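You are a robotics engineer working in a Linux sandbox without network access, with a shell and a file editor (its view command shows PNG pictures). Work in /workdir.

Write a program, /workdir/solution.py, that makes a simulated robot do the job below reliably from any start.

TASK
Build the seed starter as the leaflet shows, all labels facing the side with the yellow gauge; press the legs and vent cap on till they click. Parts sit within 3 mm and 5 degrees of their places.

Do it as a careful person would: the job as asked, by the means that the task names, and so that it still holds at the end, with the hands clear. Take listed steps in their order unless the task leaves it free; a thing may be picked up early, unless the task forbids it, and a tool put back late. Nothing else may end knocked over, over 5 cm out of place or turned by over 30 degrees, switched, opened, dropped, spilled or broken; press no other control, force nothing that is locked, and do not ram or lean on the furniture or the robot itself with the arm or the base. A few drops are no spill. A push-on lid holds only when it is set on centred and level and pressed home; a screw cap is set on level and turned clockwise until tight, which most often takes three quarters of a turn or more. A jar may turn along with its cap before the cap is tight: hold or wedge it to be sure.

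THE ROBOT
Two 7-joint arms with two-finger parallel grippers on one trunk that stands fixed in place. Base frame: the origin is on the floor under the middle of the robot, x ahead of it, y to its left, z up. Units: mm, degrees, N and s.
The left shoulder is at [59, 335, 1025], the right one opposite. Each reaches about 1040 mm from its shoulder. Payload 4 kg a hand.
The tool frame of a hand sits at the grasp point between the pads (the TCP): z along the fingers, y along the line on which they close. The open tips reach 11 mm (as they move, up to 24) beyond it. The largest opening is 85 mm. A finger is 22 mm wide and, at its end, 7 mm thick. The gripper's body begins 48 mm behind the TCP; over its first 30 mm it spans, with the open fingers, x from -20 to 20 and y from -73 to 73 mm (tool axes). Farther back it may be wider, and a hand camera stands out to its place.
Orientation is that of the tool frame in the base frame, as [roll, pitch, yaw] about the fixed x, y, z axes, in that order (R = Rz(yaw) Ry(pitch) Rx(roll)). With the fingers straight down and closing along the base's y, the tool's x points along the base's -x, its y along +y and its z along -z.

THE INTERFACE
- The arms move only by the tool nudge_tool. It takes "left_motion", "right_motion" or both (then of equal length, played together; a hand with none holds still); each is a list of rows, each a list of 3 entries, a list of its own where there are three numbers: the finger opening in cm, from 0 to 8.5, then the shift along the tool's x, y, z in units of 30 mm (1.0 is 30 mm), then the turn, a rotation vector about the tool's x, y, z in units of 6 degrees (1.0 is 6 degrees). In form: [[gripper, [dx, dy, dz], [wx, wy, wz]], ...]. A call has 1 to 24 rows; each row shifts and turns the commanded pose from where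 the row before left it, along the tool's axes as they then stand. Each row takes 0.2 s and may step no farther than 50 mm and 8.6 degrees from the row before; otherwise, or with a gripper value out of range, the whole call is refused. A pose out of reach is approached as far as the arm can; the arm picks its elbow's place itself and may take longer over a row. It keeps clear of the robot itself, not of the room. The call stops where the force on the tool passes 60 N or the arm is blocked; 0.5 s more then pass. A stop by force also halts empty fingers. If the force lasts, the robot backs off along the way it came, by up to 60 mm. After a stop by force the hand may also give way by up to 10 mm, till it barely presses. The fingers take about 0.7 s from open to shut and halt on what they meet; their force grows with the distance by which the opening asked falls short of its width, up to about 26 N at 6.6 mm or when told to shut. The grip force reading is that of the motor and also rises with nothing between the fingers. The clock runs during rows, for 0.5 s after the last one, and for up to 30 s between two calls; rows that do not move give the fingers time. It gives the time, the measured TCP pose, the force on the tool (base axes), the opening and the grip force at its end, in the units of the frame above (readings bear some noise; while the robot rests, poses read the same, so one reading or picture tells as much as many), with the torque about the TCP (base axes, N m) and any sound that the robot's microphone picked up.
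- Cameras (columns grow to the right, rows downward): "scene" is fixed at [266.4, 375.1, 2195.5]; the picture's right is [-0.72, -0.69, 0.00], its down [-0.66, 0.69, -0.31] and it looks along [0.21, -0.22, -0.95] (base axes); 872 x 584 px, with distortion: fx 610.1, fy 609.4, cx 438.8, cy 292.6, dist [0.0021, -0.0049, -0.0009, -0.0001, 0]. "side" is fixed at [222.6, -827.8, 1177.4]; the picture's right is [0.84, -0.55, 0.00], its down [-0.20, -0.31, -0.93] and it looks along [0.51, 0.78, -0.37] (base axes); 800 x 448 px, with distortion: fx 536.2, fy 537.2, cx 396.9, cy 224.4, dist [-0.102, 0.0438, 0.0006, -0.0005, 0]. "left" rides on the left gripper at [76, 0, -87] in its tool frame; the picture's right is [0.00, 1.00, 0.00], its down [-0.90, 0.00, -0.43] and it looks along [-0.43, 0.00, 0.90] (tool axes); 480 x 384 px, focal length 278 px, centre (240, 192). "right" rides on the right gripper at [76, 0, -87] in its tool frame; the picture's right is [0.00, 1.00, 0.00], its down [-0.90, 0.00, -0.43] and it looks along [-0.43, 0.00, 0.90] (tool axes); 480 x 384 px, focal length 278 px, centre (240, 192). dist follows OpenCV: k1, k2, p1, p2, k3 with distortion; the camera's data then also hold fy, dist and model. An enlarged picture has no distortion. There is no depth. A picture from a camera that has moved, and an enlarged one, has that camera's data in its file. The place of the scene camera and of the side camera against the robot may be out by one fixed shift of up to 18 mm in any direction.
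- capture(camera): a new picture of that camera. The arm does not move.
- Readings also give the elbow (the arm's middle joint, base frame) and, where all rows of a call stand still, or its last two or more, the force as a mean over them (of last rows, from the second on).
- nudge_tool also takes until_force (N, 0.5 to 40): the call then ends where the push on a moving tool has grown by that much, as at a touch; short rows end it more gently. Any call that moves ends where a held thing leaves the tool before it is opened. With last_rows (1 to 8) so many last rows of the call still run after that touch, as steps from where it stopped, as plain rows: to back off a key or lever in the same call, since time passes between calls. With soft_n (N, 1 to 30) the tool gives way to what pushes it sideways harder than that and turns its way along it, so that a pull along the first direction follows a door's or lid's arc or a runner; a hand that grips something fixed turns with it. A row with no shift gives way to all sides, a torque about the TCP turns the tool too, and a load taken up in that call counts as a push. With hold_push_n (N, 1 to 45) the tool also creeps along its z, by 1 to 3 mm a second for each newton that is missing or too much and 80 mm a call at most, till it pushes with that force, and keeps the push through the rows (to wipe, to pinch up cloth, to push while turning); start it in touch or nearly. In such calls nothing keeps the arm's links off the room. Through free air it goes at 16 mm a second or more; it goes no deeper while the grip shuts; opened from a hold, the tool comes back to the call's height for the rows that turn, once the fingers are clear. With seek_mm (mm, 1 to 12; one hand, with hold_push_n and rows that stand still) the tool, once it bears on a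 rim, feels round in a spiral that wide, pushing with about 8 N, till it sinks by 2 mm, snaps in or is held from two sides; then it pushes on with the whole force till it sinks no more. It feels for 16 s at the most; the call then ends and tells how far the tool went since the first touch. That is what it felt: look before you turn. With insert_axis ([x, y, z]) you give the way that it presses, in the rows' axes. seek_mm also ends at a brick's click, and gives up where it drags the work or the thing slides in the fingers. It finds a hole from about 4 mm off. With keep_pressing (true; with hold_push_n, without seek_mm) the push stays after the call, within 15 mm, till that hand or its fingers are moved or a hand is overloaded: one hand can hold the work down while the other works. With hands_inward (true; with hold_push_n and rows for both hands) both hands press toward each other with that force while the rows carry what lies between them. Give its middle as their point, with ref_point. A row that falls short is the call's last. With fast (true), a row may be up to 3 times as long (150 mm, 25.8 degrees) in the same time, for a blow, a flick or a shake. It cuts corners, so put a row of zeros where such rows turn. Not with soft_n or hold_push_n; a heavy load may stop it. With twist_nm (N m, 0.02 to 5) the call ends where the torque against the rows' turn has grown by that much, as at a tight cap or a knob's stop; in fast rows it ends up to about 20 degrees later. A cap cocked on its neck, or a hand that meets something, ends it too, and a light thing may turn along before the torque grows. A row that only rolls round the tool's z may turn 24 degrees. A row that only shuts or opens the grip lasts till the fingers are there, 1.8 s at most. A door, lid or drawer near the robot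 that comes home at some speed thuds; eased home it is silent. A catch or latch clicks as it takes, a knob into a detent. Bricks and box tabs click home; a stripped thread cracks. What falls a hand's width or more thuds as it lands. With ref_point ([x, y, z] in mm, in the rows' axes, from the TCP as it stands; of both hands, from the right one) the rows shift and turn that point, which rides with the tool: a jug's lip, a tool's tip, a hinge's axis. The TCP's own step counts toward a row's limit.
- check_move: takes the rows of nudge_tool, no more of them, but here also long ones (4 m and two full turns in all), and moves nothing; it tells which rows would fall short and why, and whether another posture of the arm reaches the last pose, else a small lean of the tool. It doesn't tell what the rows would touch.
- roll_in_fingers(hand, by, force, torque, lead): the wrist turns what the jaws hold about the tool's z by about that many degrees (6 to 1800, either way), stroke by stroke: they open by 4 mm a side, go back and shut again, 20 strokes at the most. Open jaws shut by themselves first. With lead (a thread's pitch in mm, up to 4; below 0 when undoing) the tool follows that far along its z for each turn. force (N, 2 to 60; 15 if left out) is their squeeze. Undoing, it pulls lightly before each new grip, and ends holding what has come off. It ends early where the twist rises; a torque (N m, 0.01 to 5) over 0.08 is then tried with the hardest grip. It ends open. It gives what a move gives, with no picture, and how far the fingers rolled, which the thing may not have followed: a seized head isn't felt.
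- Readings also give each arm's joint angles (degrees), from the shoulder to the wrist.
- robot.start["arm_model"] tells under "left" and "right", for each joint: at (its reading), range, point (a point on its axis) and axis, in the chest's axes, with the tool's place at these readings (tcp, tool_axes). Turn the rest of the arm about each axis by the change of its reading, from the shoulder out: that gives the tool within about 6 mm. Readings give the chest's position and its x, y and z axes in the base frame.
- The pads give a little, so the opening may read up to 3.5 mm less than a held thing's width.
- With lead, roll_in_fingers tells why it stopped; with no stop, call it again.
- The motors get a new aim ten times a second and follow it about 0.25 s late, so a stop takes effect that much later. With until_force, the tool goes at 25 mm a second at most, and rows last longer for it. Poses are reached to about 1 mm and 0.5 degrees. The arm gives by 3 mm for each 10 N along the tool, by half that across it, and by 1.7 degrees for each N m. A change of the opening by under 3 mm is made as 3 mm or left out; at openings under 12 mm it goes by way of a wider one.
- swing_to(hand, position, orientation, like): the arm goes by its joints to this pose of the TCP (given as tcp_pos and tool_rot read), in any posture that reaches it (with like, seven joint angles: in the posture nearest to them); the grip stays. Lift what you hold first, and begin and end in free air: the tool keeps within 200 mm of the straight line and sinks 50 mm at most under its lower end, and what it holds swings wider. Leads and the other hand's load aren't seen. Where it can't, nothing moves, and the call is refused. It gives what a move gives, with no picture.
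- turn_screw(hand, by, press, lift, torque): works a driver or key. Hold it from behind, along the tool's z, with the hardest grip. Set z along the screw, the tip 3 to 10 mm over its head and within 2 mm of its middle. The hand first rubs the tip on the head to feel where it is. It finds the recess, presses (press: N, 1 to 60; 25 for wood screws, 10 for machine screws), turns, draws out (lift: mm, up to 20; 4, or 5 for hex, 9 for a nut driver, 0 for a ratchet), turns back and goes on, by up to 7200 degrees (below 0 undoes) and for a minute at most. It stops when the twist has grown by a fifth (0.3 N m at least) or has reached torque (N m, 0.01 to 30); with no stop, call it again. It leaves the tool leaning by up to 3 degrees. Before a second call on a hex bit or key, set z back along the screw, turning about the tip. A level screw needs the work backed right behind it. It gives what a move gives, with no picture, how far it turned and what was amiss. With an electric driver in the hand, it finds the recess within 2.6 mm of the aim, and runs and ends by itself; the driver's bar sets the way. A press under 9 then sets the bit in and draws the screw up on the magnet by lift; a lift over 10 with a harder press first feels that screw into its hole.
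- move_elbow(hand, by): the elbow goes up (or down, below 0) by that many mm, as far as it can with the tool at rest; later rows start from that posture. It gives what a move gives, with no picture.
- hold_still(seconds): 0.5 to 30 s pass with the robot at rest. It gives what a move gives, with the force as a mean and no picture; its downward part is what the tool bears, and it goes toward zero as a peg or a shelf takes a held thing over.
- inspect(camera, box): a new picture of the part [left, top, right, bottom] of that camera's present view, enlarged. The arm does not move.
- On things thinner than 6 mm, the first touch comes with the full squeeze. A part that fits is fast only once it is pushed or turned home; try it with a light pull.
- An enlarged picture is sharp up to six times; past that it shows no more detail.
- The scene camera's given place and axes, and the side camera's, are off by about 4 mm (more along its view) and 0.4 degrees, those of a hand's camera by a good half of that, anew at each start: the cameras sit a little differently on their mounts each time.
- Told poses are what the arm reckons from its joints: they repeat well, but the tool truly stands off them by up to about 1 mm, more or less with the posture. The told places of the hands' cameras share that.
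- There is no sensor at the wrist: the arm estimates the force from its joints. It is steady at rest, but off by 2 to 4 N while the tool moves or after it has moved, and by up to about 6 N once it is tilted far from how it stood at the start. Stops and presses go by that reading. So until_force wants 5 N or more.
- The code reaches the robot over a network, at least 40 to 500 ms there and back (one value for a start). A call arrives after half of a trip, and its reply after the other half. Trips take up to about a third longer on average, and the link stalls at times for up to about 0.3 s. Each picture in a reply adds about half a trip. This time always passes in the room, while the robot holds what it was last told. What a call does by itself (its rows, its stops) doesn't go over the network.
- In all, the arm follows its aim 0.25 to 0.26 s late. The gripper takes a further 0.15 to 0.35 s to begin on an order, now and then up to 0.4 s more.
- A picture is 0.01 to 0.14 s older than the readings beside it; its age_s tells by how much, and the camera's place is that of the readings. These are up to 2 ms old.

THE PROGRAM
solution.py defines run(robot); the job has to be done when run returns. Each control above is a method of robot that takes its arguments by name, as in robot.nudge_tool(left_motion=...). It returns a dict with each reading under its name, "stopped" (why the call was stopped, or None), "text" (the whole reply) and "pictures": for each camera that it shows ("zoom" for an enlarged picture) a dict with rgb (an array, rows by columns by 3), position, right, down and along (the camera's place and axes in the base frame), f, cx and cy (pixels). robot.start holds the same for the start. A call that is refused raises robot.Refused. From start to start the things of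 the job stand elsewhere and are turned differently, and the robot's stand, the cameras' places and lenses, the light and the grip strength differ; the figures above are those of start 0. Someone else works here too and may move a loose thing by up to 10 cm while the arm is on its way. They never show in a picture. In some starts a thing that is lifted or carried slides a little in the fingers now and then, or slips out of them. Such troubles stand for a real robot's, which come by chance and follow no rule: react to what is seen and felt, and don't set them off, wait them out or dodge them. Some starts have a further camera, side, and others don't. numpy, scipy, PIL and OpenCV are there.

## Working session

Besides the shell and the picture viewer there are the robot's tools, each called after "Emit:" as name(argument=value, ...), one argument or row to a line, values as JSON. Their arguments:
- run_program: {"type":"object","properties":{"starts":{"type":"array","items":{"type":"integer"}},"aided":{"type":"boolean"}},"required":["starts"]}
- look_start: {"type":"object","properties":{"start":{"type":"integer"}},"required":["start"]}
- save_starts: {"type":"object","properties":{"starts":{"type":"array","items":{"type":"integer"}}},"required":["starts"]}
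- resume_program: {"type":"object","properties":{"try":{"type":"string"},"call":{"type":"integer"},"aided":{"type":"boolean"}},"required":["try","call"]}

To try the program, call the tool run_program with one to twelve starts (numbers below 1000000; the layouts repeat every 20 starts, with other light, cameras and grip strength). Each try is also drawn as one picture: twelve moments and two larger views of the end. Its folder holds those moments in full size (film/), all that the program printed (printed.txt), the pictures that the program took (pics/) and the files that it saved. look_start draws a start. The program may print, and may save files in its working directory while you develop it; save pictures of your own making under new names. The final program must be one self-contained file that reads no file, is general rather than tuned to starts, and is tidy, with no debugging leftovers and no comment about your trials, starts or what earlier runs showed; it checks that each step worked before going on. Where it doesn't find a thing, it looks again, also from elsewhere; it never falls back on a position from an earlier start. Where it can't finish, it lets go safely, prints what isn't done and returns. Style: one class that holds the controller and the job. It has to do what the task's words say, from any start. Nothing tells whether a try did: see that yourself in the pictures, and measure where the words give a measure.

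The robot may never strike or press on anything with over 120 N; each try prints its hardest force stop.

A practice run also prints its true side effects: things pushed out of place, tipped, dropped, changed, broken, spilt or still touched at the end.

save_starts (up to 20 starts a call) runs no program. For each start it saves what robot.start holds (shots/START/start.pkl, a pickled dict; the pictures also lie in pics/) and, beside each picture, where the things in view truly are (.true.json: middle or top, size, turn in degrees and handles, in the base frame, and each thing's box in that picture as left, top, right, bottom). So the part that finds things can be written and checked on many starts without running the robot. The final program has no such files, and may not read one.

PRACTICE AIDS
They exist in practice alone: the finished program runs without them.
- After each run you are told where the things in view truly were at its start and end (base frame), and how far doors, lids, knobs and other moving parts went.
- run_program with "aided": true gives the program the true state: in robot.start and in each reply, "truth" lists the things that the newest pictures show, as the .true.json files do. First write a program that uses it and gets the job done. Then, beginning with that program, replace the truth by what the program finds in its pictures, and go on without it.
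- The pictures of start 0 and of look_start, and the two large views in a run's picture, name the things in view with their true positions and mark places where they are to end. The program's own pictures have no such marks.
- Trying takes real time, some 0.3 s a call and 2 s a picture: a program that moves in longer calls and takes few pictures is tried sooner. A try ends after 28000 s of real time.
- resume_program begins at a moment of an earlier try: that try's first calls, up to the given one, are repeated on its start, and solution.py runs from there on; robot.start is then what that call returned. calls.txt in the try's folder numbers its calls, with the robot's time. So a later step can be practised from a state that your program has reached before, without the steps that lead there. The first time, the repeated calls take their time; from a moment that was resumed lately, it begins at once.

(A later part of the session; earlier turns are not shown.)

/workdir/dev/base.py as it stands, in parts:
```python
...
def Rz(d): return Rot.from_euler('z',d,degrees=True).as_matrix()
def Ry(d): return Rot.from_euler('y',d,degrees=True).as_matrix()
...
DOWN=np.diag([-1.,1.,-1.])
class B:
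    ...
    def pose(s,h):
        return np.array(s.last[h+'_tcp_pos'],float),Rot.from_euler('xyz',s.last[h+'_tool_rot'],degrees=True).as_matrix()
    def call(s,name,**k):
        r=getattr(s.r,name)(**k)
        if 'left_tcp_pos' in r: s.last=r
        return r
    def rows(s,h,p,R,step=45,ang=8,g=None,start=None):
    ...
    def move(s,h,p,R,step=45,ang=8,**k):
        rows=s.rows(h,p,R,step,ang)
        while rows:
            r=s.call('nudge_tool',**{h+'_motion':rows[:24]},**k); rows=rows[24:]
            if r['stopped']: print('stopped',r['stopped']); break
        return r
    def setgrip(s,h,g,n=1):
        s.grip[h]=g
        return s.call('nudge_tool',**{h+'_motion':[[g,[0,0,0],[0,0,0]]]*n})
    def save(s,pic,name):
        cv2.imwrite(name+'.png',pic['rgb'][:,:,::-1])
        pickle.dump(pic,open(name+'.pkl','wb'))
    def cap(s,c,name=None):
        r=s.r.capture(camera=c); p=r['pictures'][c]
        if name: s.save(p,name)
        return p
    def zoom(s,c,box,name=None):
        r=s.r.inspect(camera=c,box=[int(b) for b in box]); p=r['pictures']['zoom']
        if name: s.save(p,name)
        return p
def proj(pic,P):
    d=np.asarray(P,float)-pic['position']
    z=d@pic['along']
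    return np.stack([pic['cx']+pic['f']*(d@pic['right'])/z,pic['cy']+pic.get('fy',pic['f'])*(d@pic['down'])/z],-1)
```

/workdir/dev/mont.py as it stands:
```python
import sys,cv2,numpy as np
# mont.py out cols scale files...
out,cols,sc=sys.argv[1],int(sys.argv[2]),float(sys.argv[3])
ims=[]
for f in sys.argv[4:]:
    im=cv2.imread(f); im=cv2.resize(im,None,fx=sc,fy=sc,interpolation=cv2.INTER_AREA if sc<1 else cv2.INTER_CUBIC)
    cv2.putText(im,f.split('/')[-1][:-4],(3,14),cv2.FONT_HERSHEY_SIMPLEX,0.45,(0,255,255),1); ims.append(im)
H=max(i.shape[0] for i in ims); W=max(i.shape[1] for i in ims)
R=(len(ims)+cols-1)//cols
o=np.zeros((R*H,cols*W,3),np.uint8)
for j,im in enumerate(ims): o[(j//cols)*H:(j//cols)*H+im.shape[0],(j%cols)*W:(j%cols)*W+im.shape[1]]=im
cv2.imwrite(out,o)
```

View /workdir/pics/a.png

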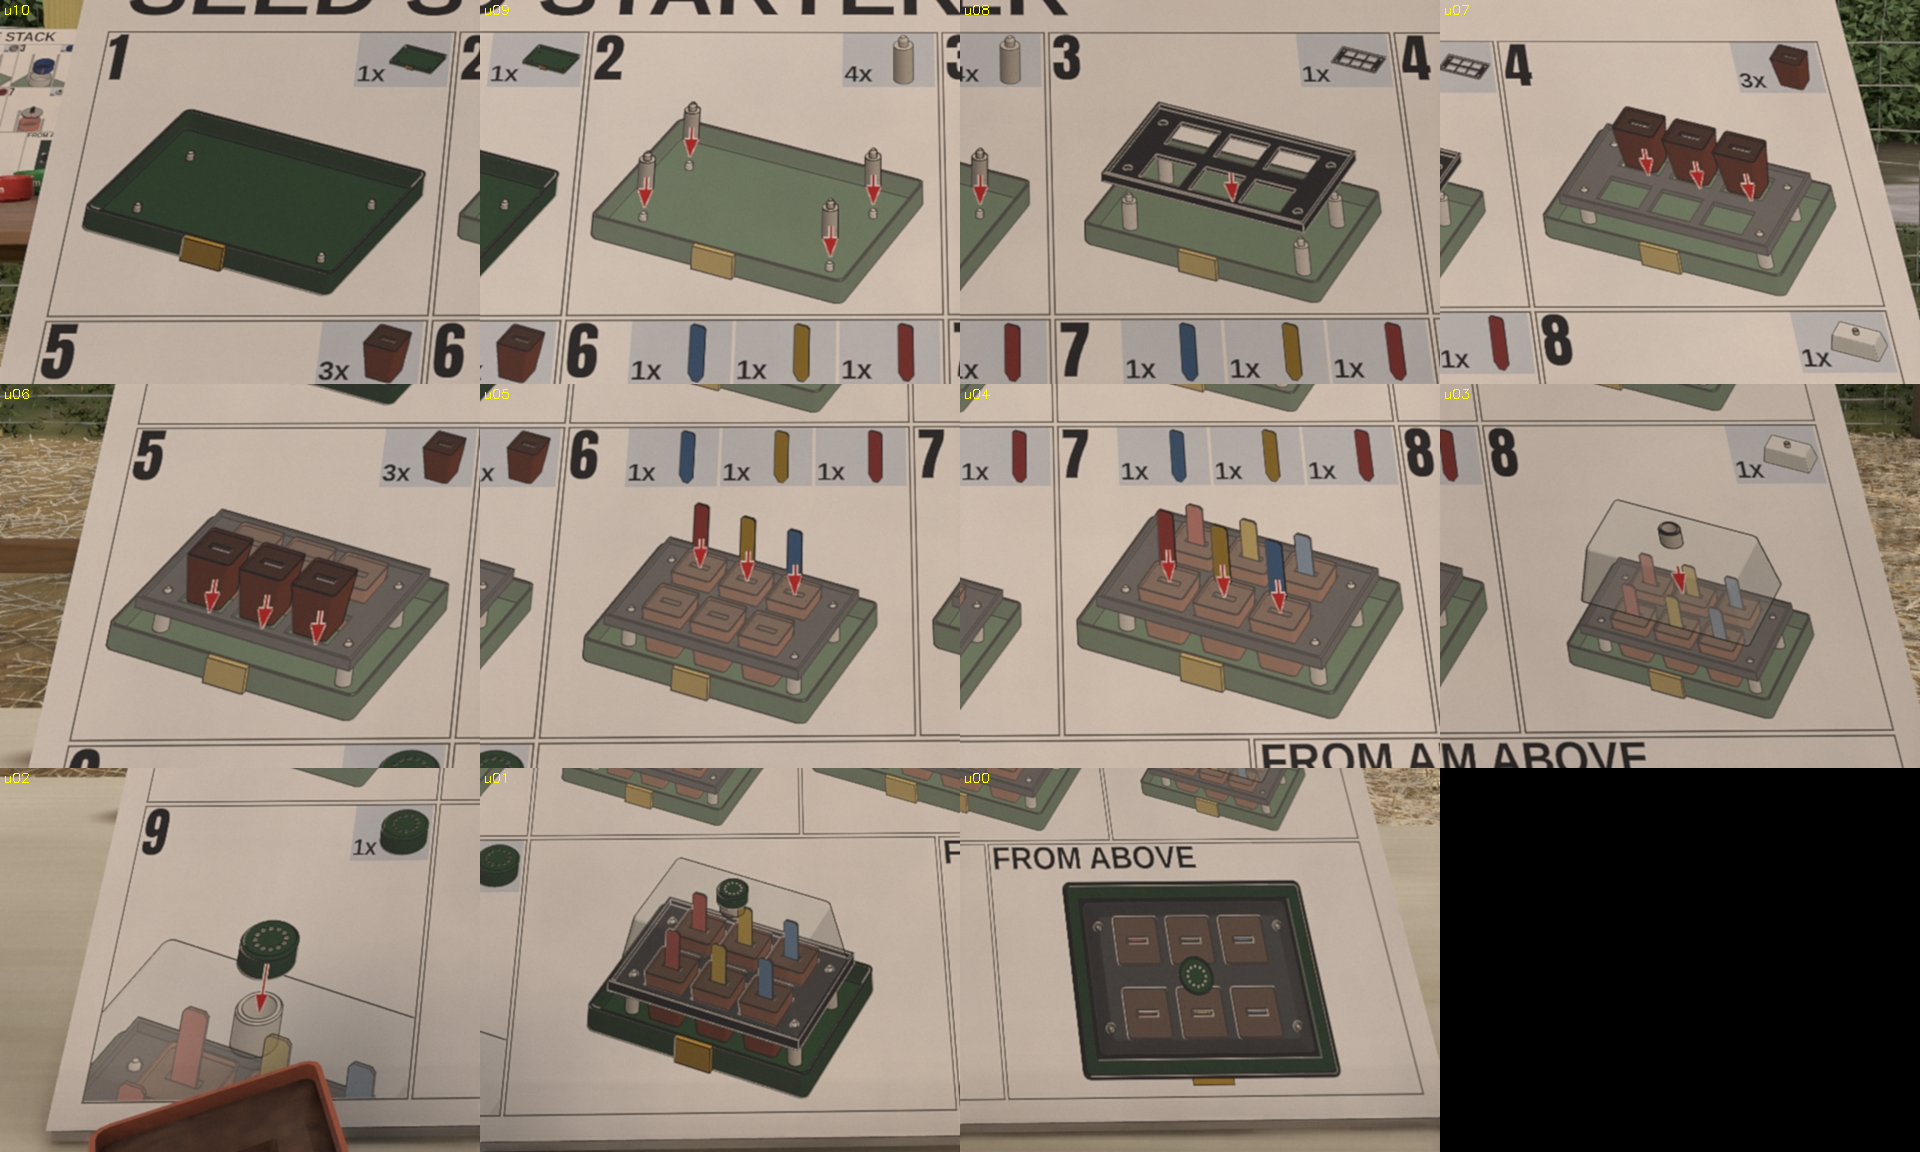

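View /workdir/pics/b.png

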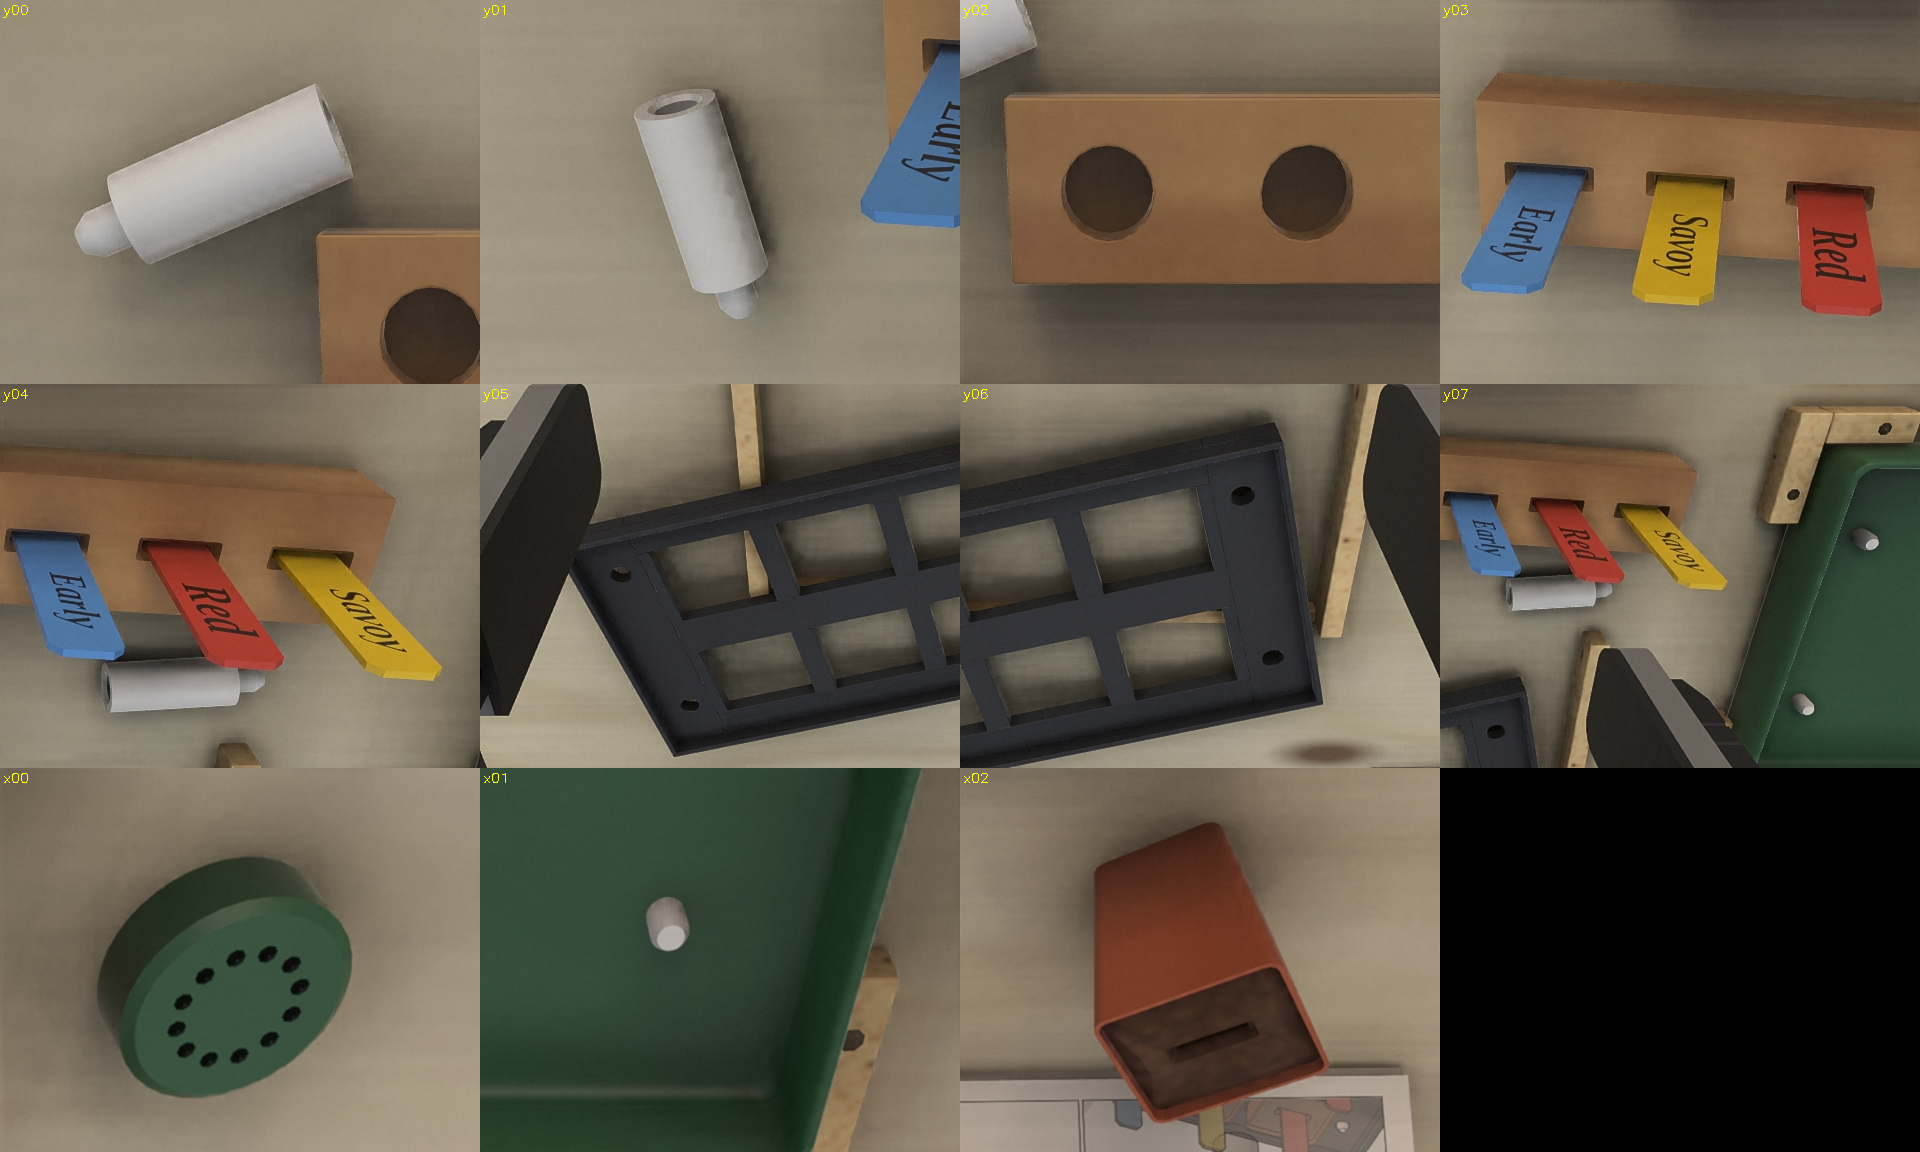

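View /workdir/pics/c.png

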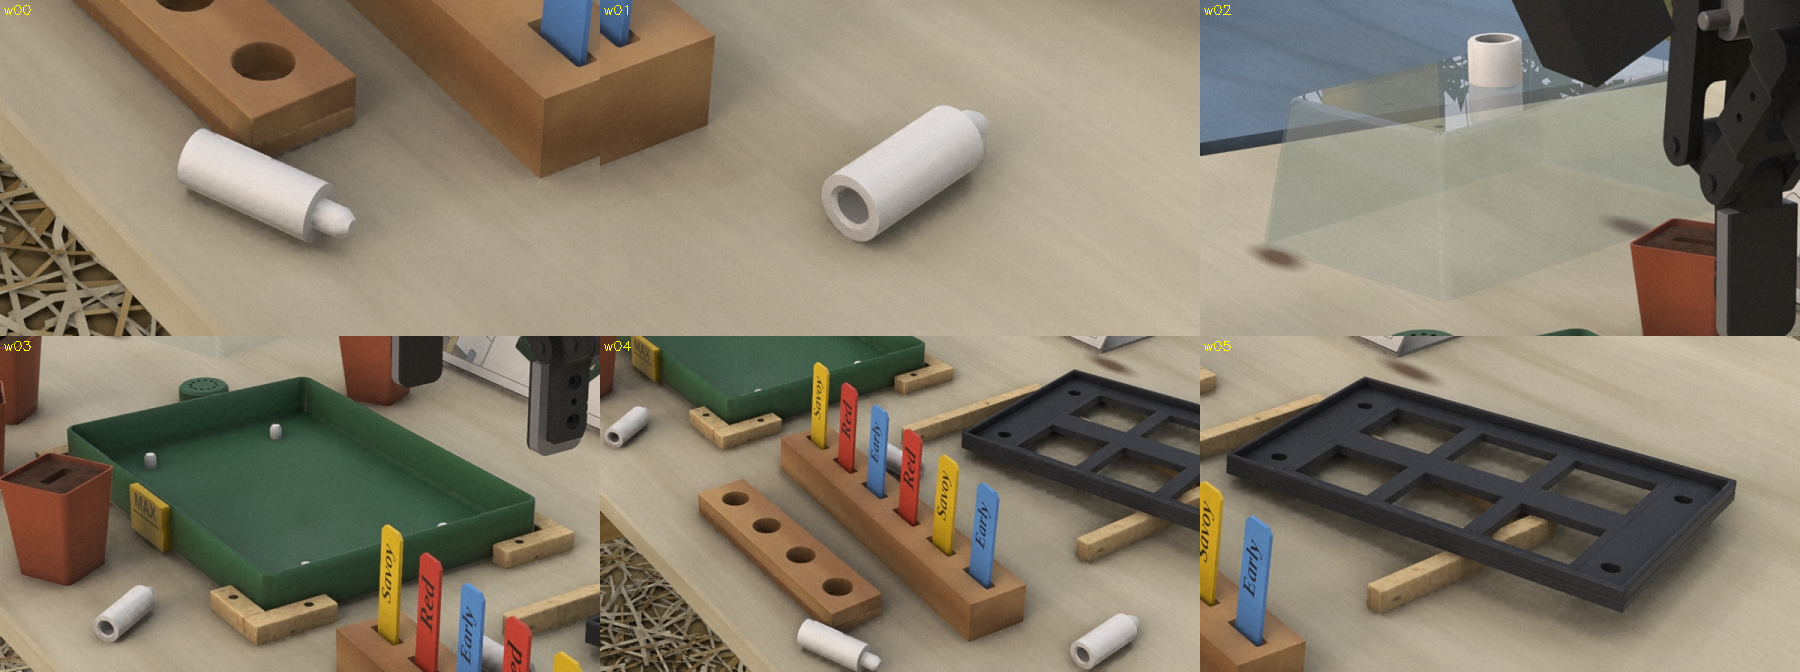

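```bash
cd /workdir; cat dev/base.py > solution.py; cat >> solution.py <<'E'
def run(robot):
    b=B(robot)
    def both(pl,Rl,pr,Rr):
        n=1
        for h,p,R in(('left',pl,Rl),('right',pr,Rr)): n=max(n,len(b.rows(h,p,R)))
        M={}
        for h,p,R in(('left',pl,Rl),('right',pr,Rr)):
            r=b.rows(h,p,R); M[h+'_motion']=r+[[b.grip[h],[0,0,0],[0,0,0]]]*(n-len(r))
        r=b.call('nudge_tool',**M)
        if r['stopped']: print(r['stopped'])
        return r
    r=both([300,640,1080],Rz(45)@DOWN,[300,-640,1080],Rz(-45)@DOWN); print(r['text'])
    sc=b.cap('scene','scene')
    def zbox(P,name):
        uv=proj(sc,P); lo=uv.min(0); hi=uv.max(0)
        b.zoom('scene',[max(0,lo[0]),max(0,lo[1]),min(872,hi[0]),min(584,hi[1])],name)
    zbox([[x,y,740] for x in(300,950) for y in(-600,100)],'sceneR')
    zbox([[x,y,740] for x in(300,950) for y in(0,720)],'sceneL')
    r=both([560,300,1120],Rz(0)@Ry(15)@DOWN,[560,-280,1120],Rz(0)@Ry(15)@DOWN); print(r['text'])
    b.cap('left','L1'); b.cap('right','R1')
    b.move('left',[400,450,1100],DOWN)
    b.move('right',[620,-20,1080],Ry(-15)@DOWN)
    p=b.cap('right','R2')
    b.zoom('right',[110,130,370,384],'leaf')
E
```

```text
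(no output)
```

Emit:
run_program(
  starts=[0,1,2,3],
)

```text
start 0: the program ran to its end; ended at 18 s after 11 calls; force stops 0; side effects: none; picture: runs/004_start0/film.png
truly, at the start (base frame, mm): pot deck middle [852.0, -336.0, 758.0], turned -76.0 degrees; sown pot middle [555.0, 393.0, 770.0], turned -118.0 degrees; sown pot middle [624.0, 282.0, 770.0], turned -137.0 degrees; sown pot middle [557.0, 174.0, 770.0], turned 71.0 degrees; sown pot middle [609.0, 546.0, 770.0], turned 13.0 degrees; sown pot middle [882.0, 163.0, 770.0], turned -60.0 degrees; sown pot middle [553.0, 16.0, 770.0], turned -151.0 degrees; red pot label middle [635.0, -314.0, 786.0], turned -94.0 degrees; yellow pot label middle [644.0, -200.0, 786.0], turned -94.0 degrees; blue pot label middle [638.0, -276.0, 786.0], turned -94.0 degrees; red pot label middle [641.0, -238.0, 786.0], turned -94.0 degrees; yellow pot label middle [632.0, -352.0, 786.0], turned -94.0 degrees; blue pot label middle [630.0, -390.0, 786.0], turned -94.0 degrees; humidity dome middle [911.0, 409.0, 794.0], turned 16.0 degrees; deck leg middle [694.0, -224.0, 748.0], turned 94.0 degrees; deck leg middle [557.0, -69.0, 748.0], turned 34.0 degrees
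truly, at the end (base frame, mm): pot deck middle [852.0, -336.0, 758.0], turned -76.0 degrees; sown pot middle [555.0, 393.0, 770.0], turned -118.0 degrees; sown pot middle [624.0, 282.0, 770.0], turned -137.0 degrees; sown pot middle [557.0, 174.0, 770.0], turned 71.0 degrees; sown pot middle [609.0, 546.0, 770.0], turned 13.0 degrees; sown pot middle [882.0, 163.0, 770.0], turned -60.0 degrees; sown pot middle [553.0, 16.0, 770.0], turned -151.0 degrees; red pot label middle [635.0, -314.0, 786.0], turned -94.0 degrees; yellow pot label middle [644.0, -200.0, 786.0], turned -94.0 degrees; blue pot label middle [638.0, -276.0, 786.0], turned -94.0 degrees; red pot label middle [641.0, -238.0, 786.0], turned -94.0 degrees; yellow pot label middle [632.0, -352.0, 786.0], turned -94.0 degrees; blue pot label middle [630.0, -390.0, 786.0], turned -94.0 degrees; humidity dome middle [911.0, 409.0, 794.0], turned 16.0 degrees; deck leg middle [694.0, -224.0, 748.0], turned 94.0 degrees; deck leg middle [557.0, -69.0, 748.0], turned 34.0 degrees
time_s: 3.2
left_tcp_pos: [300.0, 640.5, 1080.0]
left_tool_rot: [-179.9, 0.1, -134.9]
left_ft_force: [-1.3, 0.4, -1.1]
left_wrist_torque: [0.14, -0.43, -0.17]
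left_grip_width: 85.3
left_grip_force: 0.1
left_joint angles: [-87.7, 16.3, -46.9, 86.5, 11.8, 82.2, 175.3]
left_elbow: [56.8, 443.8, 1429.9]
right_tcp_pos: [299.4, -640.0, 1079.9]
right_tool_rot: [-179.9, -0.2, 135.1]
right_ft_force: [2.7, -1.9, -0.1]
right_wrist_torque: [0.29, 0.48, 0.06]
right_grip_width: 85.3
right_grip_force: 0.1
right_joint angles: [-102.0, 39.8, -94.8, 86.1, 39.9, 96.3, 146.0]
right_elbow: [-7.0, -586.2, 1352.0]
left joints allow a turn about the tool's z of: [0.0, -360.0]
right joints allow a turn about the tool's z of: [360.0, -50.0]
chest position: [-0.0, 0.0, 1024.9]
chest axes: [[1.0, 0.0001, 0.0], [-0.0001, 1.0, 0.0001], [0.0, -0.0001, 1.0]]
time_s: 9.8
left_tcp_pos: [558.2, 299.0, 1117.0]
left_tool_rot: [179.9, -14.5, 179.8]
left_ft_force: [-0.3, 2.0, 0.0]
left_wrist_torque: [-0.1, -0.14, -0.08]
left_grip_width: 85.3
left_grip_force: 0.0
left_joint angles: [1.3, 40.2, -5.3, 37.2, 2.4, 117.2, 175.3]
left_elbow: [331.1, 329.0, 1346.9]
right_tcp_pos: [560.4, -280.3, 1121.3]
right_tool_rot: [179.9, -13.8, -179.8]
right_ft_force: [1.6, -2.0, 0.4]
right_wrist_torque: [0.28, 0.26, -0.01]
right_grip_width: 85.3
right_grip_force: 0.1
right_joint angles: [5.3, 40.1, 1.8, 36.1, -2.4, 117.6, 175.5]
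right_elbow: [329.9, -309.8, 1347.0]
left joints allow a turn about the tool's z of: [0.0, 0.0]
right joints allow a turn about the tool's z of: [0.0, 0.0]
chest position: [-0.0, 0.1, 1024.9]
chest axes: [[1.0, 0.0, 0.0], [0.0, 1.0, 0.0], [0.0, 0.0, 1.0]]

start 1: the program ran to its end; ended at 15 s after 11 calls; force stops 0; side effects: none; picture: runs/004_start1/film.png
truly, at the start (base frame, mm): pot deck middle [735.0, -441.0, 760.0], turned 91.0 degrees; sown pot middle [475.0, 158.0, 770.0], turned 88.0 degrees; sown pot middle [582.0, 444.0, 770.0], turned 90.0 degrees; sown pot middle [569.0, 203.0, 770.0], turned -1.0 degrees; sown pot middle [462.0, 319.0, 770.0], turned -11.0 degrees; sown pot middle [543.0, 315.0, 770.0], turned -102.0 degrees; sown pot middle [775.0, 68.0, 770.0], turned 97.0 degrees; red pot label middle [571.0, -405.0, 786.0], turned -96.0 degrees; yellow pot label middle [583.0, -292.0, 786.0], turned -96.0 degrees; blue pot label middle [575.0, -367.0, 786.0], turned -96.0 degrees; red pot label middle [579.0, -329.0, 786.0], turned -96.0 degrees; yellow pot label middle [567.0, -443.0, 786.0], turned -96.0 degrees; blue pot label middle [563.0, -481.0, 786.0], turned -96.0 degrees; humidity dome middle [801.0, 295.0, 794.0], turned -151.0 degrees; deck leg middle [490.0, -462.0, 748.0], turned -79.0 degrees; deck leg middle [528.0, -230.0, 748.0], turned -22.0 degrees
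truly, at the end (base frame, mm): pot deck middle [735.0, -441.0, 760.0], turned 91.0 degrees; sown pot middle [475.0, 158.0, 770.0], turned 88.0 degrees; sown pot middle [582.0, 444.0, 770.0], turned 90.0 degrees; sown pot middle [569.0, 203.0, 770.0], turned -1.0 degrees; sown pot middle [462.0, 319.0, 770.0], turned -11.0 degrees; sown pot middle [543.0, 315.0, 770.0], turned -102.0 degrees; sown pot middle [775.0, 68.0, 770.0], turned 97.0 degrees; red pot label middle [571.0, -405.0, 786.0], turned -96.0 degrees; yellow pot label middle [583.0, -292.0, 786.0], turned -96.0 degrees; blue pot label middle [575.0, -367.0, 786.0], turned -96.0 degrees; red pot label middle [579.0, -329.0, 786.0], turned -96.0 degrees; yellow pot label middle [567.0, -443.0, 786.0], turned -96.0 degrees; blue pot label middle [563.0, -481.0, 786.0], turned -96.0 degrees; humidity dome middle [801.0, 295.0, 794.0], turned -151.0 degrees; deck leg middle [490.0, -462.0, 748.0], turned -79.0 degrees; deck leg middle [528.0, -230.0, 748.0], turned -22.0 degrees
time_s: 5.2
left_tcp_pos: [299.6, 640.2, 1079.8]
left_tool_rot: [-179.8, -0.2, -135.1]
left_ft_force: [-0.1, 1.6, 0.8]
left_wrist_torque: [-0.19, -0.12, -0.06]
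left_grip_width: 85.2
left_grip_force: 0.1
left_joint angles: [71.4, -29.6, 94.3, 89.1, 29.3, 88.7, 157.9]
left_elbow: [7.1, 526.1, 1394.0]
right_tcp_pos: [299.8, -640.2, 1079.8]
right_tool_rot: [179.8, 0.1, 135.1]
right_ft_force: [0.6, -0.1, -0.7]
right_wrist_torque: [-0.06, 0.06, -0.04]
right_grip_width: 85.2
right_grip_force: 0.2
right_joint angles: [74.6, -45.1, 75.3, 89.3, 44.2, 100.7, 140.5]
right_elbow: [-7.9, -616.0, 1325.9]
left joints allow a turn about the tool's z of: [50.0, -360.0]
right joints allow a turn about the tool's z of: [360.0, -50.0]
chest position: [0.1, 0.1, 1024.9]
chest axes: [[1.0, 0.0, 0.0], [0.0, 1.0, 0.0001], [0.0, -0.0001, 1.0]]
time_s: 9.9
left_tcp_pos: [559.5, 299.6, 1117.8]
left_tool_rot: [179.9, -14.9, -179.9]
left_ft_force: [-1.4, -0.3, 1.6]
left_wrist_torque: [0.08, -0.23, -0.18]
left_grip_width: 85.2
left_grip_force: 0.1
left_joint angles: [175.4, -41.0, 163.7, 36.6, 9.5, 118.1, 174.0]
left_elbow: [335.0, 334.2, 1343.0]
right_tcp_pos: [556.5, -284.3, 1117.8]
right_tool_rot: [-179.9, -14.7, 179.1]
right_ft_force: [1.0, -1.6, -1.2]
right_wrist_torque: [0.06, 0.25, 0.06]
right_grip_width: 85.2
right_grip_force: 0.0
right_joint angles: [175.3, -40.6, 159.3, 38.0, 11.2, 117.4, 170.1]
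right_elbow: [333.1, -335.1, 1346.0]
right hand out of reach, approached as far as the arm can: row 10 (row 10: joint 1, 6 at its end (1 is at the shoulder); short by 6.0 mm and 1.0 degrees)
left joints allow a turn about the tool's z of: [0.0, 0.0]
right joints allow a turn about the tool's z of: [340.0, -10.0]
chest position: [0.1, 0.2, 1024.9]
chest axes: [[1.0, 0.0, 0.0], [0.0, 1.0, 0.0], [0.0, 0.0, 1.0]]

start 2: the program ran to its end; ended at 18 s after 11 calls; force stops 0; side effects: none; picture: runs/004_start2/film.png
truly, at the start (base frame, mm): pot deck middle [581.0, -190.0, 760.0], turned -88.0 degrees; sown pot middle [337.0, 255.0, 770.0], turned -81.0 degrees; sown pot middle [682.0, 314.0, 770.0], turned 70.0 degrees; sown pot middle [433.0, 470.0, 770.0], turned -47.0 degrees; sown pot middle [482.0, 615.0, 770.0], turned 106.0 degrees; sown pot middle [351.0, 483.0, 770.0], turned -80.0 degrees; sown pot middle [457.0, 345.0, 770.0], turned 72.0 degrees; red pot label middle [444.0, -186.0, 786.0], turned -94.0 degrees; yellow pot label middle [453.0, -72.0, 786.0], turned -94.0 degrees; blue pot label middle [447.0, -148.0, 786.0], turned -94.0 degrees; red pot label middle [450.0, -110.0, 786.0], turned -94.0 degrees; yellow pot label middle [442.0, -223.0, 786.0], turned -94.0 degrees; blue pot label middle [439.0, -261.0, 786.0], turned -94.0 degrees; humidity dome middle [669.0, 500.0, 794.0], turned -153.0 degrees; deck leg middle [321.0, -183.0, 748.0], turned 65.0 degrees; deck leg middle [308.0, 81.0, 748.0], turned -107.0 degrees
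truly, at the end (base frame, mm): pot deck middle [581.0, -190.0, 760.0], turned -88.0 degrees; sown pot middle [337.0, 255.0, 770.0], turned -81.0 degrees; sown pot middle [682.0, 314.0, 770.0], turned 70.0 degrees; sown pot middle [433.0, 470.0, 770.0], turned -47.0 degrees; sown pot middle [482.0, 615.0, 770.0], turned 106.0 degrees; sown pot middle [351.0, 483.0, 770.0], turned -80.0 degrees; sown pot middle [457.0, 345.0, 770.0], turned 72.0 degrees; red pot label middle [444.0, -186.0, 786.0], turned -94.0 degrees; yellow pot label middle [453.0, -72.0, 786.0], turned -94.0 degrees; blue pot label middle [447.0, -148.0, 786.0], turned -94.0 degrees; red pot label middle [450.0, -110.0, 786.0], turned -94.0 degrees; yellow pot label middle [442.0, -223.0, 786.0], turned -94.0 degrees; blue pot label middle [439.0, -261.0, 786.0], turned -94.0 degrees; humidity dome middle [669.0, 500.0, 794.0], turned -153.0 degrees; deck leg middle [321.0, -183.0, 748.0], turned 65.0 degrees; deck leg middle [308.0, 81.0, 748.0], turned -107.0 degrees
time_s: 5.0
left_tcp_pos: [299.4, 640.4, 1080.5]
left_tool_rot: [-179.8, 0.1, -135.2]
left_ft_force: [-1.1, -0.5, -0.7]
left_wrist_torque: [0.0, -0.26, 0.15]
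left_grip_width: 85.2
left_grip_force: 0.1
left_joint angles: [1.5, 21.9, 78.3, 89.3, -21.7, 86.3, -147.5]
left_elbow: [223.1, 336.1, 1412.9]
right_tcp_pos: [300.5, -639.5, 1080.4]
right_tool_rot: [-179.8, 0.0, 135.0]
right_ft_force: [0.4, 0.3, -1.5]
right_wrist_torque: [0.06, 0.19, 0.07]
right_grip_width: 85.2
right_grip_force: 0.1
right_joint angles: [-87.8, 16.4, -47.6, 86.5, 12.3, 82.4, 174.7]
right_elbow: [57.0, -443.9, 1430.0]
left joints allow a turn about the tool's z of: [340.0, -60.0]
right joints allow a turn about the tool's z of: [360.0, 0.0]
chest position: [-0.0, 0.1, 1024.9]
chest axes: [[1.0, 0.0, 0.0], [0.0, 1.0, 0.0], [0.0, 0.0, 1.0]]
time_s: 10.6
left_tcp_pos: [554.6, 309.5, 1116.4]
left_tool_rot: [179.8, -14.3, -178.4]
left_ft_force: [-0.6, 1.0, 1.1]
left_wrist_torque: [-0.22, -0.07, 0.03]
left_grip_width: 85.2
left_grip_force: 0.0
left_joint angles: [10.8, 39.3, 25.4, 40.3, -14.7, 117.0, -175.3]
left_elbow: [325.2, 285.9, 1349.0]
left hand out of reach, approached as far as the arm can: row 10 (row 10: joint 6, 7 at its end (1 is at the shoulder); short by 12.0 mm and 1.0 degrees)
right_tcp_pos: [558.8, -280.1, 1122.3]
right_tool_rot: [179.9, -13.9, -179.8]
right_ft_force: [0.5, -1.2, -0.7]
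right_wrist_torque: [0.23, 0.09, 0.11]
right_grip_width: 85.2
right_grip_force: 0.0
right_joint angles: [5.2, 40.0, 1.2, 36.1, -2.0, 117.8, 175.3]
right_elbow: [330.0, -311.1, 1347.0]
left joints allow a turn about the tool's z of: [360.0, 0.0]
right joints allow a turn about the tool's z of: [0.0, 0.0]
chest position: [-0.0, 0.1, 1024.9]
chest axes: [[1.0, 0.0, 0.0], [0.0, 1.0, 0.0], [0.0, 0.0, 1.0]]

start 3: the program ran to its end; ended at 14 s after 11 calls; force stops 0; side effects: none; picture: runs/004_start3/film.png
truly, at the start (base frame, mm): pot deck middle [759.0, -267.0, 760.0], turned 79.0 degrees; sown pot middle [576.0, 563.0, 770.0], turned -131.0 degrees; sown pot middle [520.0, 278.0, 770.0], turned 39.0 degrees; sown pot middle [861.0, 199.0, 770.0], turned 106.0 degrees; sown pot middle [673.0, 280.0, 770.0], turned -126.0 degrees; sown pot middle [682.0, 384.0, 770.0], turned -70.0 degrees; sown pot middle [512.0, 365.0, 770.0], turned 67.0 degrees; red pot label middle [596.0, -261.0, 786.0], turned -90.0 degrees; yellow pot label middle [596.0, -147.0, 786.0], turned -90.0 degrees; blue pot label middle [596.0, -223.0, 786.0], turned -90.0 degrees; red pot label middle [596.0, -185.0, 786.0], turned -90.0 degrees; yellow pot label middle [596.0, -299.0, 786.0], turned -90.0 degrees; blue pot label middle [596.0, -337.0, 786.0], turned -90.0 degrees; humidity dome middle [871.0, 411.0, 794.0], turned -106.0 degrees; deck leg middle [681.0, -428.0, 748.0], turned -177.0 degrees; deck leg middle [504.0, 28.0, 748.0], turned -108.0 degrees
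truly, at the end (base frame, mm): pot deck middle [759.0, -267.0, 760.0], turned 79.0 degrees; sown pot middle [576.0, 563.0, 770.0], turned -131.0 degrees; sown pot middle [520.0, 278.0, 770.0], turned 39.0 degrees; sown pot middle [861.0, 199.0, 770.0], turned 106.0 degrees; sown pot middle [673.0, 280.0, 770.0], turned -126.0 degrees; sown pot middle [682.0, 384.0, 770.0], turned -70.0 degrees; sown pot middle [512.0, 365.0, 770.0], turned 67.0 degrees; red pot label middle [596.0, -261.0, 786.0], turned -90.0 degrees; yellow pot label middle [596.0, -147.0, 786.0], turned -90.0 degrees; blue pot label middle [596.0, -223.0, 786.0], turned -90.0 degrees; red pot label middle [596.0, -185.0, 786.0], turned -90.0 degrees; yellow pot label middle [596.0, -299.0, 786.0], turned -90.0 degrees; blue pot label middle [596.0, -337.0, 786.0], turned -90.0 degrees; humidity dome middle [871.0, 411.0, 794.0], turned -106.0 degrees; deck leg middle [681.0, -428.0, 748.0], turned -177.0 degrees; deck leg middle [504.0, 28.0, 748.0], turned -108.0 degrees
time_s: 4.0
left_tcp_pos: [300.0, 641.1, 1079.6]
left_tool_rot: [179.9, -0.1, -135.1]
left_ft_force: [0.9, -0.6, -1.0]
left_wrist_torque: [0.08, -0.01, 0.03]
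left_grip_width: 85.2
left_grip_force: 0.1
left_joint angles: [-87.3, 16.5, -46.7, 86.3, 12.1, 82.5, 175.3]
left_elbow: [58.1, 444.8, 1430.0]
right_tcp_pos: [299.9, -639.9, 1080.4]
right_tool_rot: [-179.9, -0.1, 135.1]
right_ft_force: [-0.5, -1.6, 0.2]
right_wrist_torque: [0.07, -0.19, 0.12]
right_grip_width: 85.2
right_grip_force: 0.0
right_joint angles: [-102.2, 38.9, -93.6, 86.0, 39.0, 95.5, 147.0]
right_elbow: [-6.1, -580.9, 1355.9]
left joints allow a turn about the tool's z of: [0.0, -360.0]
right joints allow a turn about the tool's z of: [360.0, -50.0]
chest position: [0.2, 0.1, 1024.7]
chest axes: [[1.0, 0.0001, 0.0], [-0.0001, 1.0, 0.0], [0.0, 0.0, 1.0]]
time_s: 9.2
left_tcp_pos: [559.3, 299.7, 1119.4]
left_tool_rot: [180.0, -14.7, -180.0]
left_ft_force: [-0.3, 0.5, -2.1]
left_wrist_torque: [0.02, 0.16, -0.06]
left_grip_width: 85.2
left_grip_force: 0.0
left_joint angles: [1.3, 40.6, -5.1, 36.0, 2.1, 118.2, 175.2]
left_elbow: [333.2, 328.9, 1344.9]
right_tcp_pos: [559.5, -280.1, 1120.7]
right_tool_rot: [179.8, -14.0, 179.9]
right_ft_force: [-0.9, -1.8, -0.2]
right_wrist_torque: [0.06, -0.35, -0.04]
right_grip_width: 85.2
right_grip_force: 0.1
right_joint angles: [5.2, 40.1, 1.3, 36.2, -2.3, 117.6, 175.0]
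right_elbow: [330.1, -311.0, 1347.2]
left joints allow a turn about the tool's z of: [0.0, 0.0]
right joints allow a turn about the tool's z of: [0.0, 0.0]
chest position: [0.2, 0.1, 1024.7]
chest axes: [[1.0, 0.0, 0.0], [0.0, 1.0, 0.0], [0.0, 0.0, 1.0]]
```

```bash
cd /workdir; ls runs; cat runs/004_start0/printed.txt | grep -E "joint|elbow|tcp"; python3 dev/mont.py pics/a.png 4 1 runs/004_start0/{L1,R1,R2,leaf}.png runs/*_start2/{L1,R1,R2,leaf}.png
```

```text
002_start0
003_start0
004_start0
004_start1
004_start2
004_start3
left_tcp_pos: [300.0, 640.5, 1080.0]
left_joint angles: [-87.7, 16.3, -46.9, 86.5, 11.8, 82.2, 175.3]
left_elbow: [56.8, 443.8, 1429.9]
right_tcp_pos: [299.4, -640.0, 1079.9]
right_joint angles: [-102.0, 39.8, -94.8, 86.1, 39.9, 96.3, 146.0]
right_elbow: [-7.0, -586.2, 1352.0]
left joints allow a turn about the tool's z of: [0.0, -360.0]
right joints allow a turn about the tool's z of: [360.0, -50.0]
left_tcp_pos: [558.2, 299.0, 1117.0]
left_joint angles: [1.3, 40.2, -5.3, 37.2, 2.4, 117.2, 175.3]
left_elbow: [331.1, 329.0, 1346.9]
right_tcp_pos: [560.4, -280.3, 1121.3]
right_joint angles: [5.3, 40.1, 1.8, 36.1, -2.4, 117.6, 175.5]
right_elbow: [329.9, -309.8, 1347.0]
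left joints allow a turn about the tool's z of: [0.0, 0.0]
right joints allow a turn about the tool's z of: [0.0, 0.0]
```

View /workdir/pics/a.png

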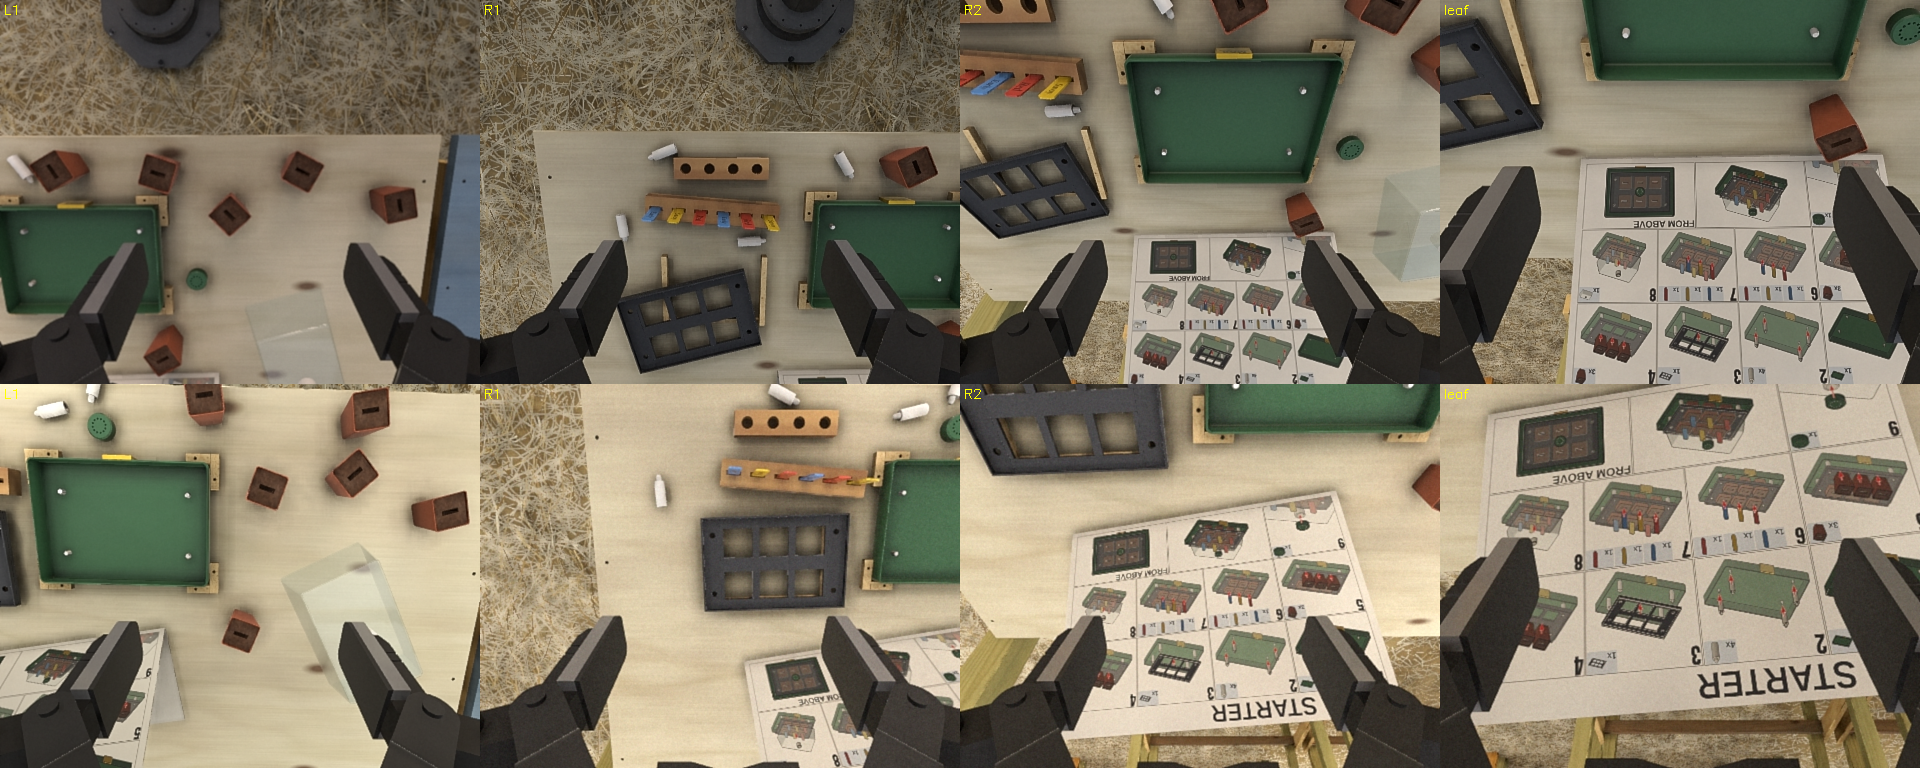

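```bash
cd /workdir; cat >> dev/base.py <<'E'
R0=np.diag([1.,-1.,-1.])
def ori(phi,tilt=0): return Rz(phi)@Ry(-tilt)@R0
CAM=np.array([76,0,-87.]); ALONG=np.array([-0.43,0,0.903])
def viewpose(P,dist,R): return np.array(P,float)-R@(CAM+ALONG*dist)
def rpy(R): return [float(v) for v in Rot.from_matrix(R).as_euler('xyz',degrees=True)]
LOG=open('log.txt','w')
def log(*a): print(*a,file=LOG,flush=True)
def goto(b,h,p,R):
    # yaw-unwrapped move
    p0,Ra=b.pose(h)
    f0=np.degrees(np.arctan2(Ra[1,0],Ra[0,0])); f1=np.degrees(np.arctan2(R[1,0],R[0,0]))
    if abs(f0-f1)>170: b.move(h,(p0+np.array(p))/2,ori((f0+f1)/2))
    r=b.move(h,p,R)
    log(h,np.round(p,1),r[h+'_tcp_pos'],r[h+'_joint angles'],[l for l in r['text'].split('\n') if 'reach' in l])
    return r
def zat(b,h,pic,P,rad,name):
    uv=proj(pic,P); d=(np.array(P)-pic['position'])@pic['along']; w=max(32,rad*pic['f']/d)
    p=b.zoom(h,[uv[0]-w*1.25,uv[1]-w,uv[0]+w*1.25,uv[1]+w]); p['tcp']=b.pose(h); b.save(p,name); return p
def home(b):
    for h,sg in(('left',1),('right',-1)):
        try:
            r=b.call('swing_to',hand=h,position=[330,sg*560,1050],orientation=rpy(ori(0)),like=[-45,25,0,100,0,55,0]); log(r['text'])
        except Exception as e: log('REF',h,e)
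E
cat dev/base.py > solution.py; cat >> solution.py <<'E'
def run(robot):
    b=B(robot)
    log(robot.start['text'])
    home(b)
    b.cap('scene','scene')
    h='right'
    C=np.array([610,60,745.])
    for i,(phi,t,d) in enumerate([(0,25,260),(90,25,260),(-90,25,260),(0,0,250),(-90,0,250),(90,0,250),(-130,0,250),(45,45,250)]):
        R=ori(phi,t); goto(b,h,viewpose(C,d,R),R)
        p=b.cap(h); p['tcp']=b.pose(h); b.save(p,f'T{i}')
    p0,R=b.pose(h)
    R=ori(0); tgt=np.array([600,0,900.]); goto(b,h,tgt,R)
    for k in range(3):
        r=b.move(h,tgt,R); log('corr',r[h+'_tcp_pos'],r[h+'_tool_rot'])
    for k in range(6):
        r=b.call('nudge_tool',right_motion=[[8.5,[0.3/30*(1 if k<3 else -1),0,0],[0,0,0]]]); log('step',r[h+'_tcp_pos'],r[h+'_tool_rot'])
    # gripper shape seen by the left camera
    goto(b,h,[550,0,950],ori(90))
    R=ori(-90,80); goto(b,'left',viewpose([550,0,1010],330,R),R)
    for g in (8.5,5.0,2.6,1.6,0):
        r=b.setgrip(h,g); log(g,r['right_grip_width'],r['time_s'])
        p=b.cap('left'); p['tcp']=b.pose(h); b.save(p,f'G{g}')
        p=b.cap('right'); p['tcp']=b.pose(h); b.save(p,f'F{g}')
    b.setgrip(h,2.6)
    goto(b,h,[550,0,950],ori(0))
    p=b.cap('left'); p['tcp']=b.pose(h); b.save(p,f'Gside')
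    goto(b,h,[550,0,950],ori(-90))
    p=b.cap('left'); p['tcp']=b.pose(h); b.save(p,f'Gback')
    log(robot.check_move(right_motion=[[2.6,[0,0,0],[0,0,10]],[2.6,[0,30,0],[0,0,0]]]))
E
```

```text
(no output)
```

Emit:
run_program(
  starts=[6],
)

```text
start 6: the program ran to its end; ended at 83 s after 56 calls; force stops 0; side effects: none; picture: runs/005_start6/film.png
truly, at the start (base frame, mm): pot deck middle [692.0, -242.0, 760.0], turned -90.0 degrees; sown pot middle [482.0, 594.0, 770.0], turned 158.0 degrees; sown pot middle [449.0, 463.0, 770.0], turned 79.0 degrees; sown pot middle [437.0, 282.0, 770.0], turned -25.0 degrees; sown pot middle [523.0, 316.0, 770.0], turned -46.0 degrees; sown pot middle [558.0, 470.0, 770.0], turned 107.0 degrees; sown pot middle [451.0, 184.0, 770.0], turned 145.0 degrees; red pot label middle [546.0, -217.0, 786.0], turned -90.0 degrees; yellow pot label middle [546.0, -103.0, 786.0], turned -90.0 degrees; blue pot label middle [546.0, -179.0, 786.0], turned -90.0 degrees; red pot label middle [546.0, -141.0, 786.0], turned -90.0 degrees; yellow pot label middle [546.0, -255.0, 786.0], turned -90.0 degrees; blue pot label middle [547.0, -293.0, 786.0], turned -90.0 degrees; humidity dome middle [762.0, 440.0, 794.0], turned -59.0 degrees; deck leg middle [684.0, -442.0, 748.0], turned 122.0 degrees; deck leg middle [427.0, -152.0, 748.0], turned -98.0 degrees
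truly, at the end (base frame, mm): pot deck middle [692.0, -242.0, 760.0], turned -90.0 degrees; sown pot middle [482.0, 594.0, 770.0], turned 158.0 degrees; sown pot middle [449.0, 463.0, 770.0], turned 79.0 degrees; sown pot middle [437.0, 282.0, 770.0], turned -25.0 degrees; sown pot middle [523.0, 316.0, 770.0], turned -46.0 degrees; sown pot middle [558.0, 470.0, 770.0], turned 107.0 degrees; sown pot middle [451.0, 184.0, 770.0], turned 145.0 degrees; red pot label middle [546.0, -217.0, 786.0], turned -90.0 degrees; yellow pot label middle [546.0, -103.0, 786.0], turned -90.0 degrees; blue pot label middle [546.0, -179.0, 786.0], turned -90.0 degrees; red pot label middle [546.0, -141.0, 786.0], turned -90.0 degrees; yellow pot label middle [546.0, -255.0, 786.0], turned -90.0 degrees; blue pot label middle [547.0, -293.0, 786.0], turned -90.0 degrees; humidity dome middle [762.0, 440.0, 794.0], turned -59.0 degrees; deck leg middle [684.0, -442.0, 748.0], turned 122.0 degrees; deck leg middle [427.0, -152.0, 748.0], turned -98.0 degrees
```

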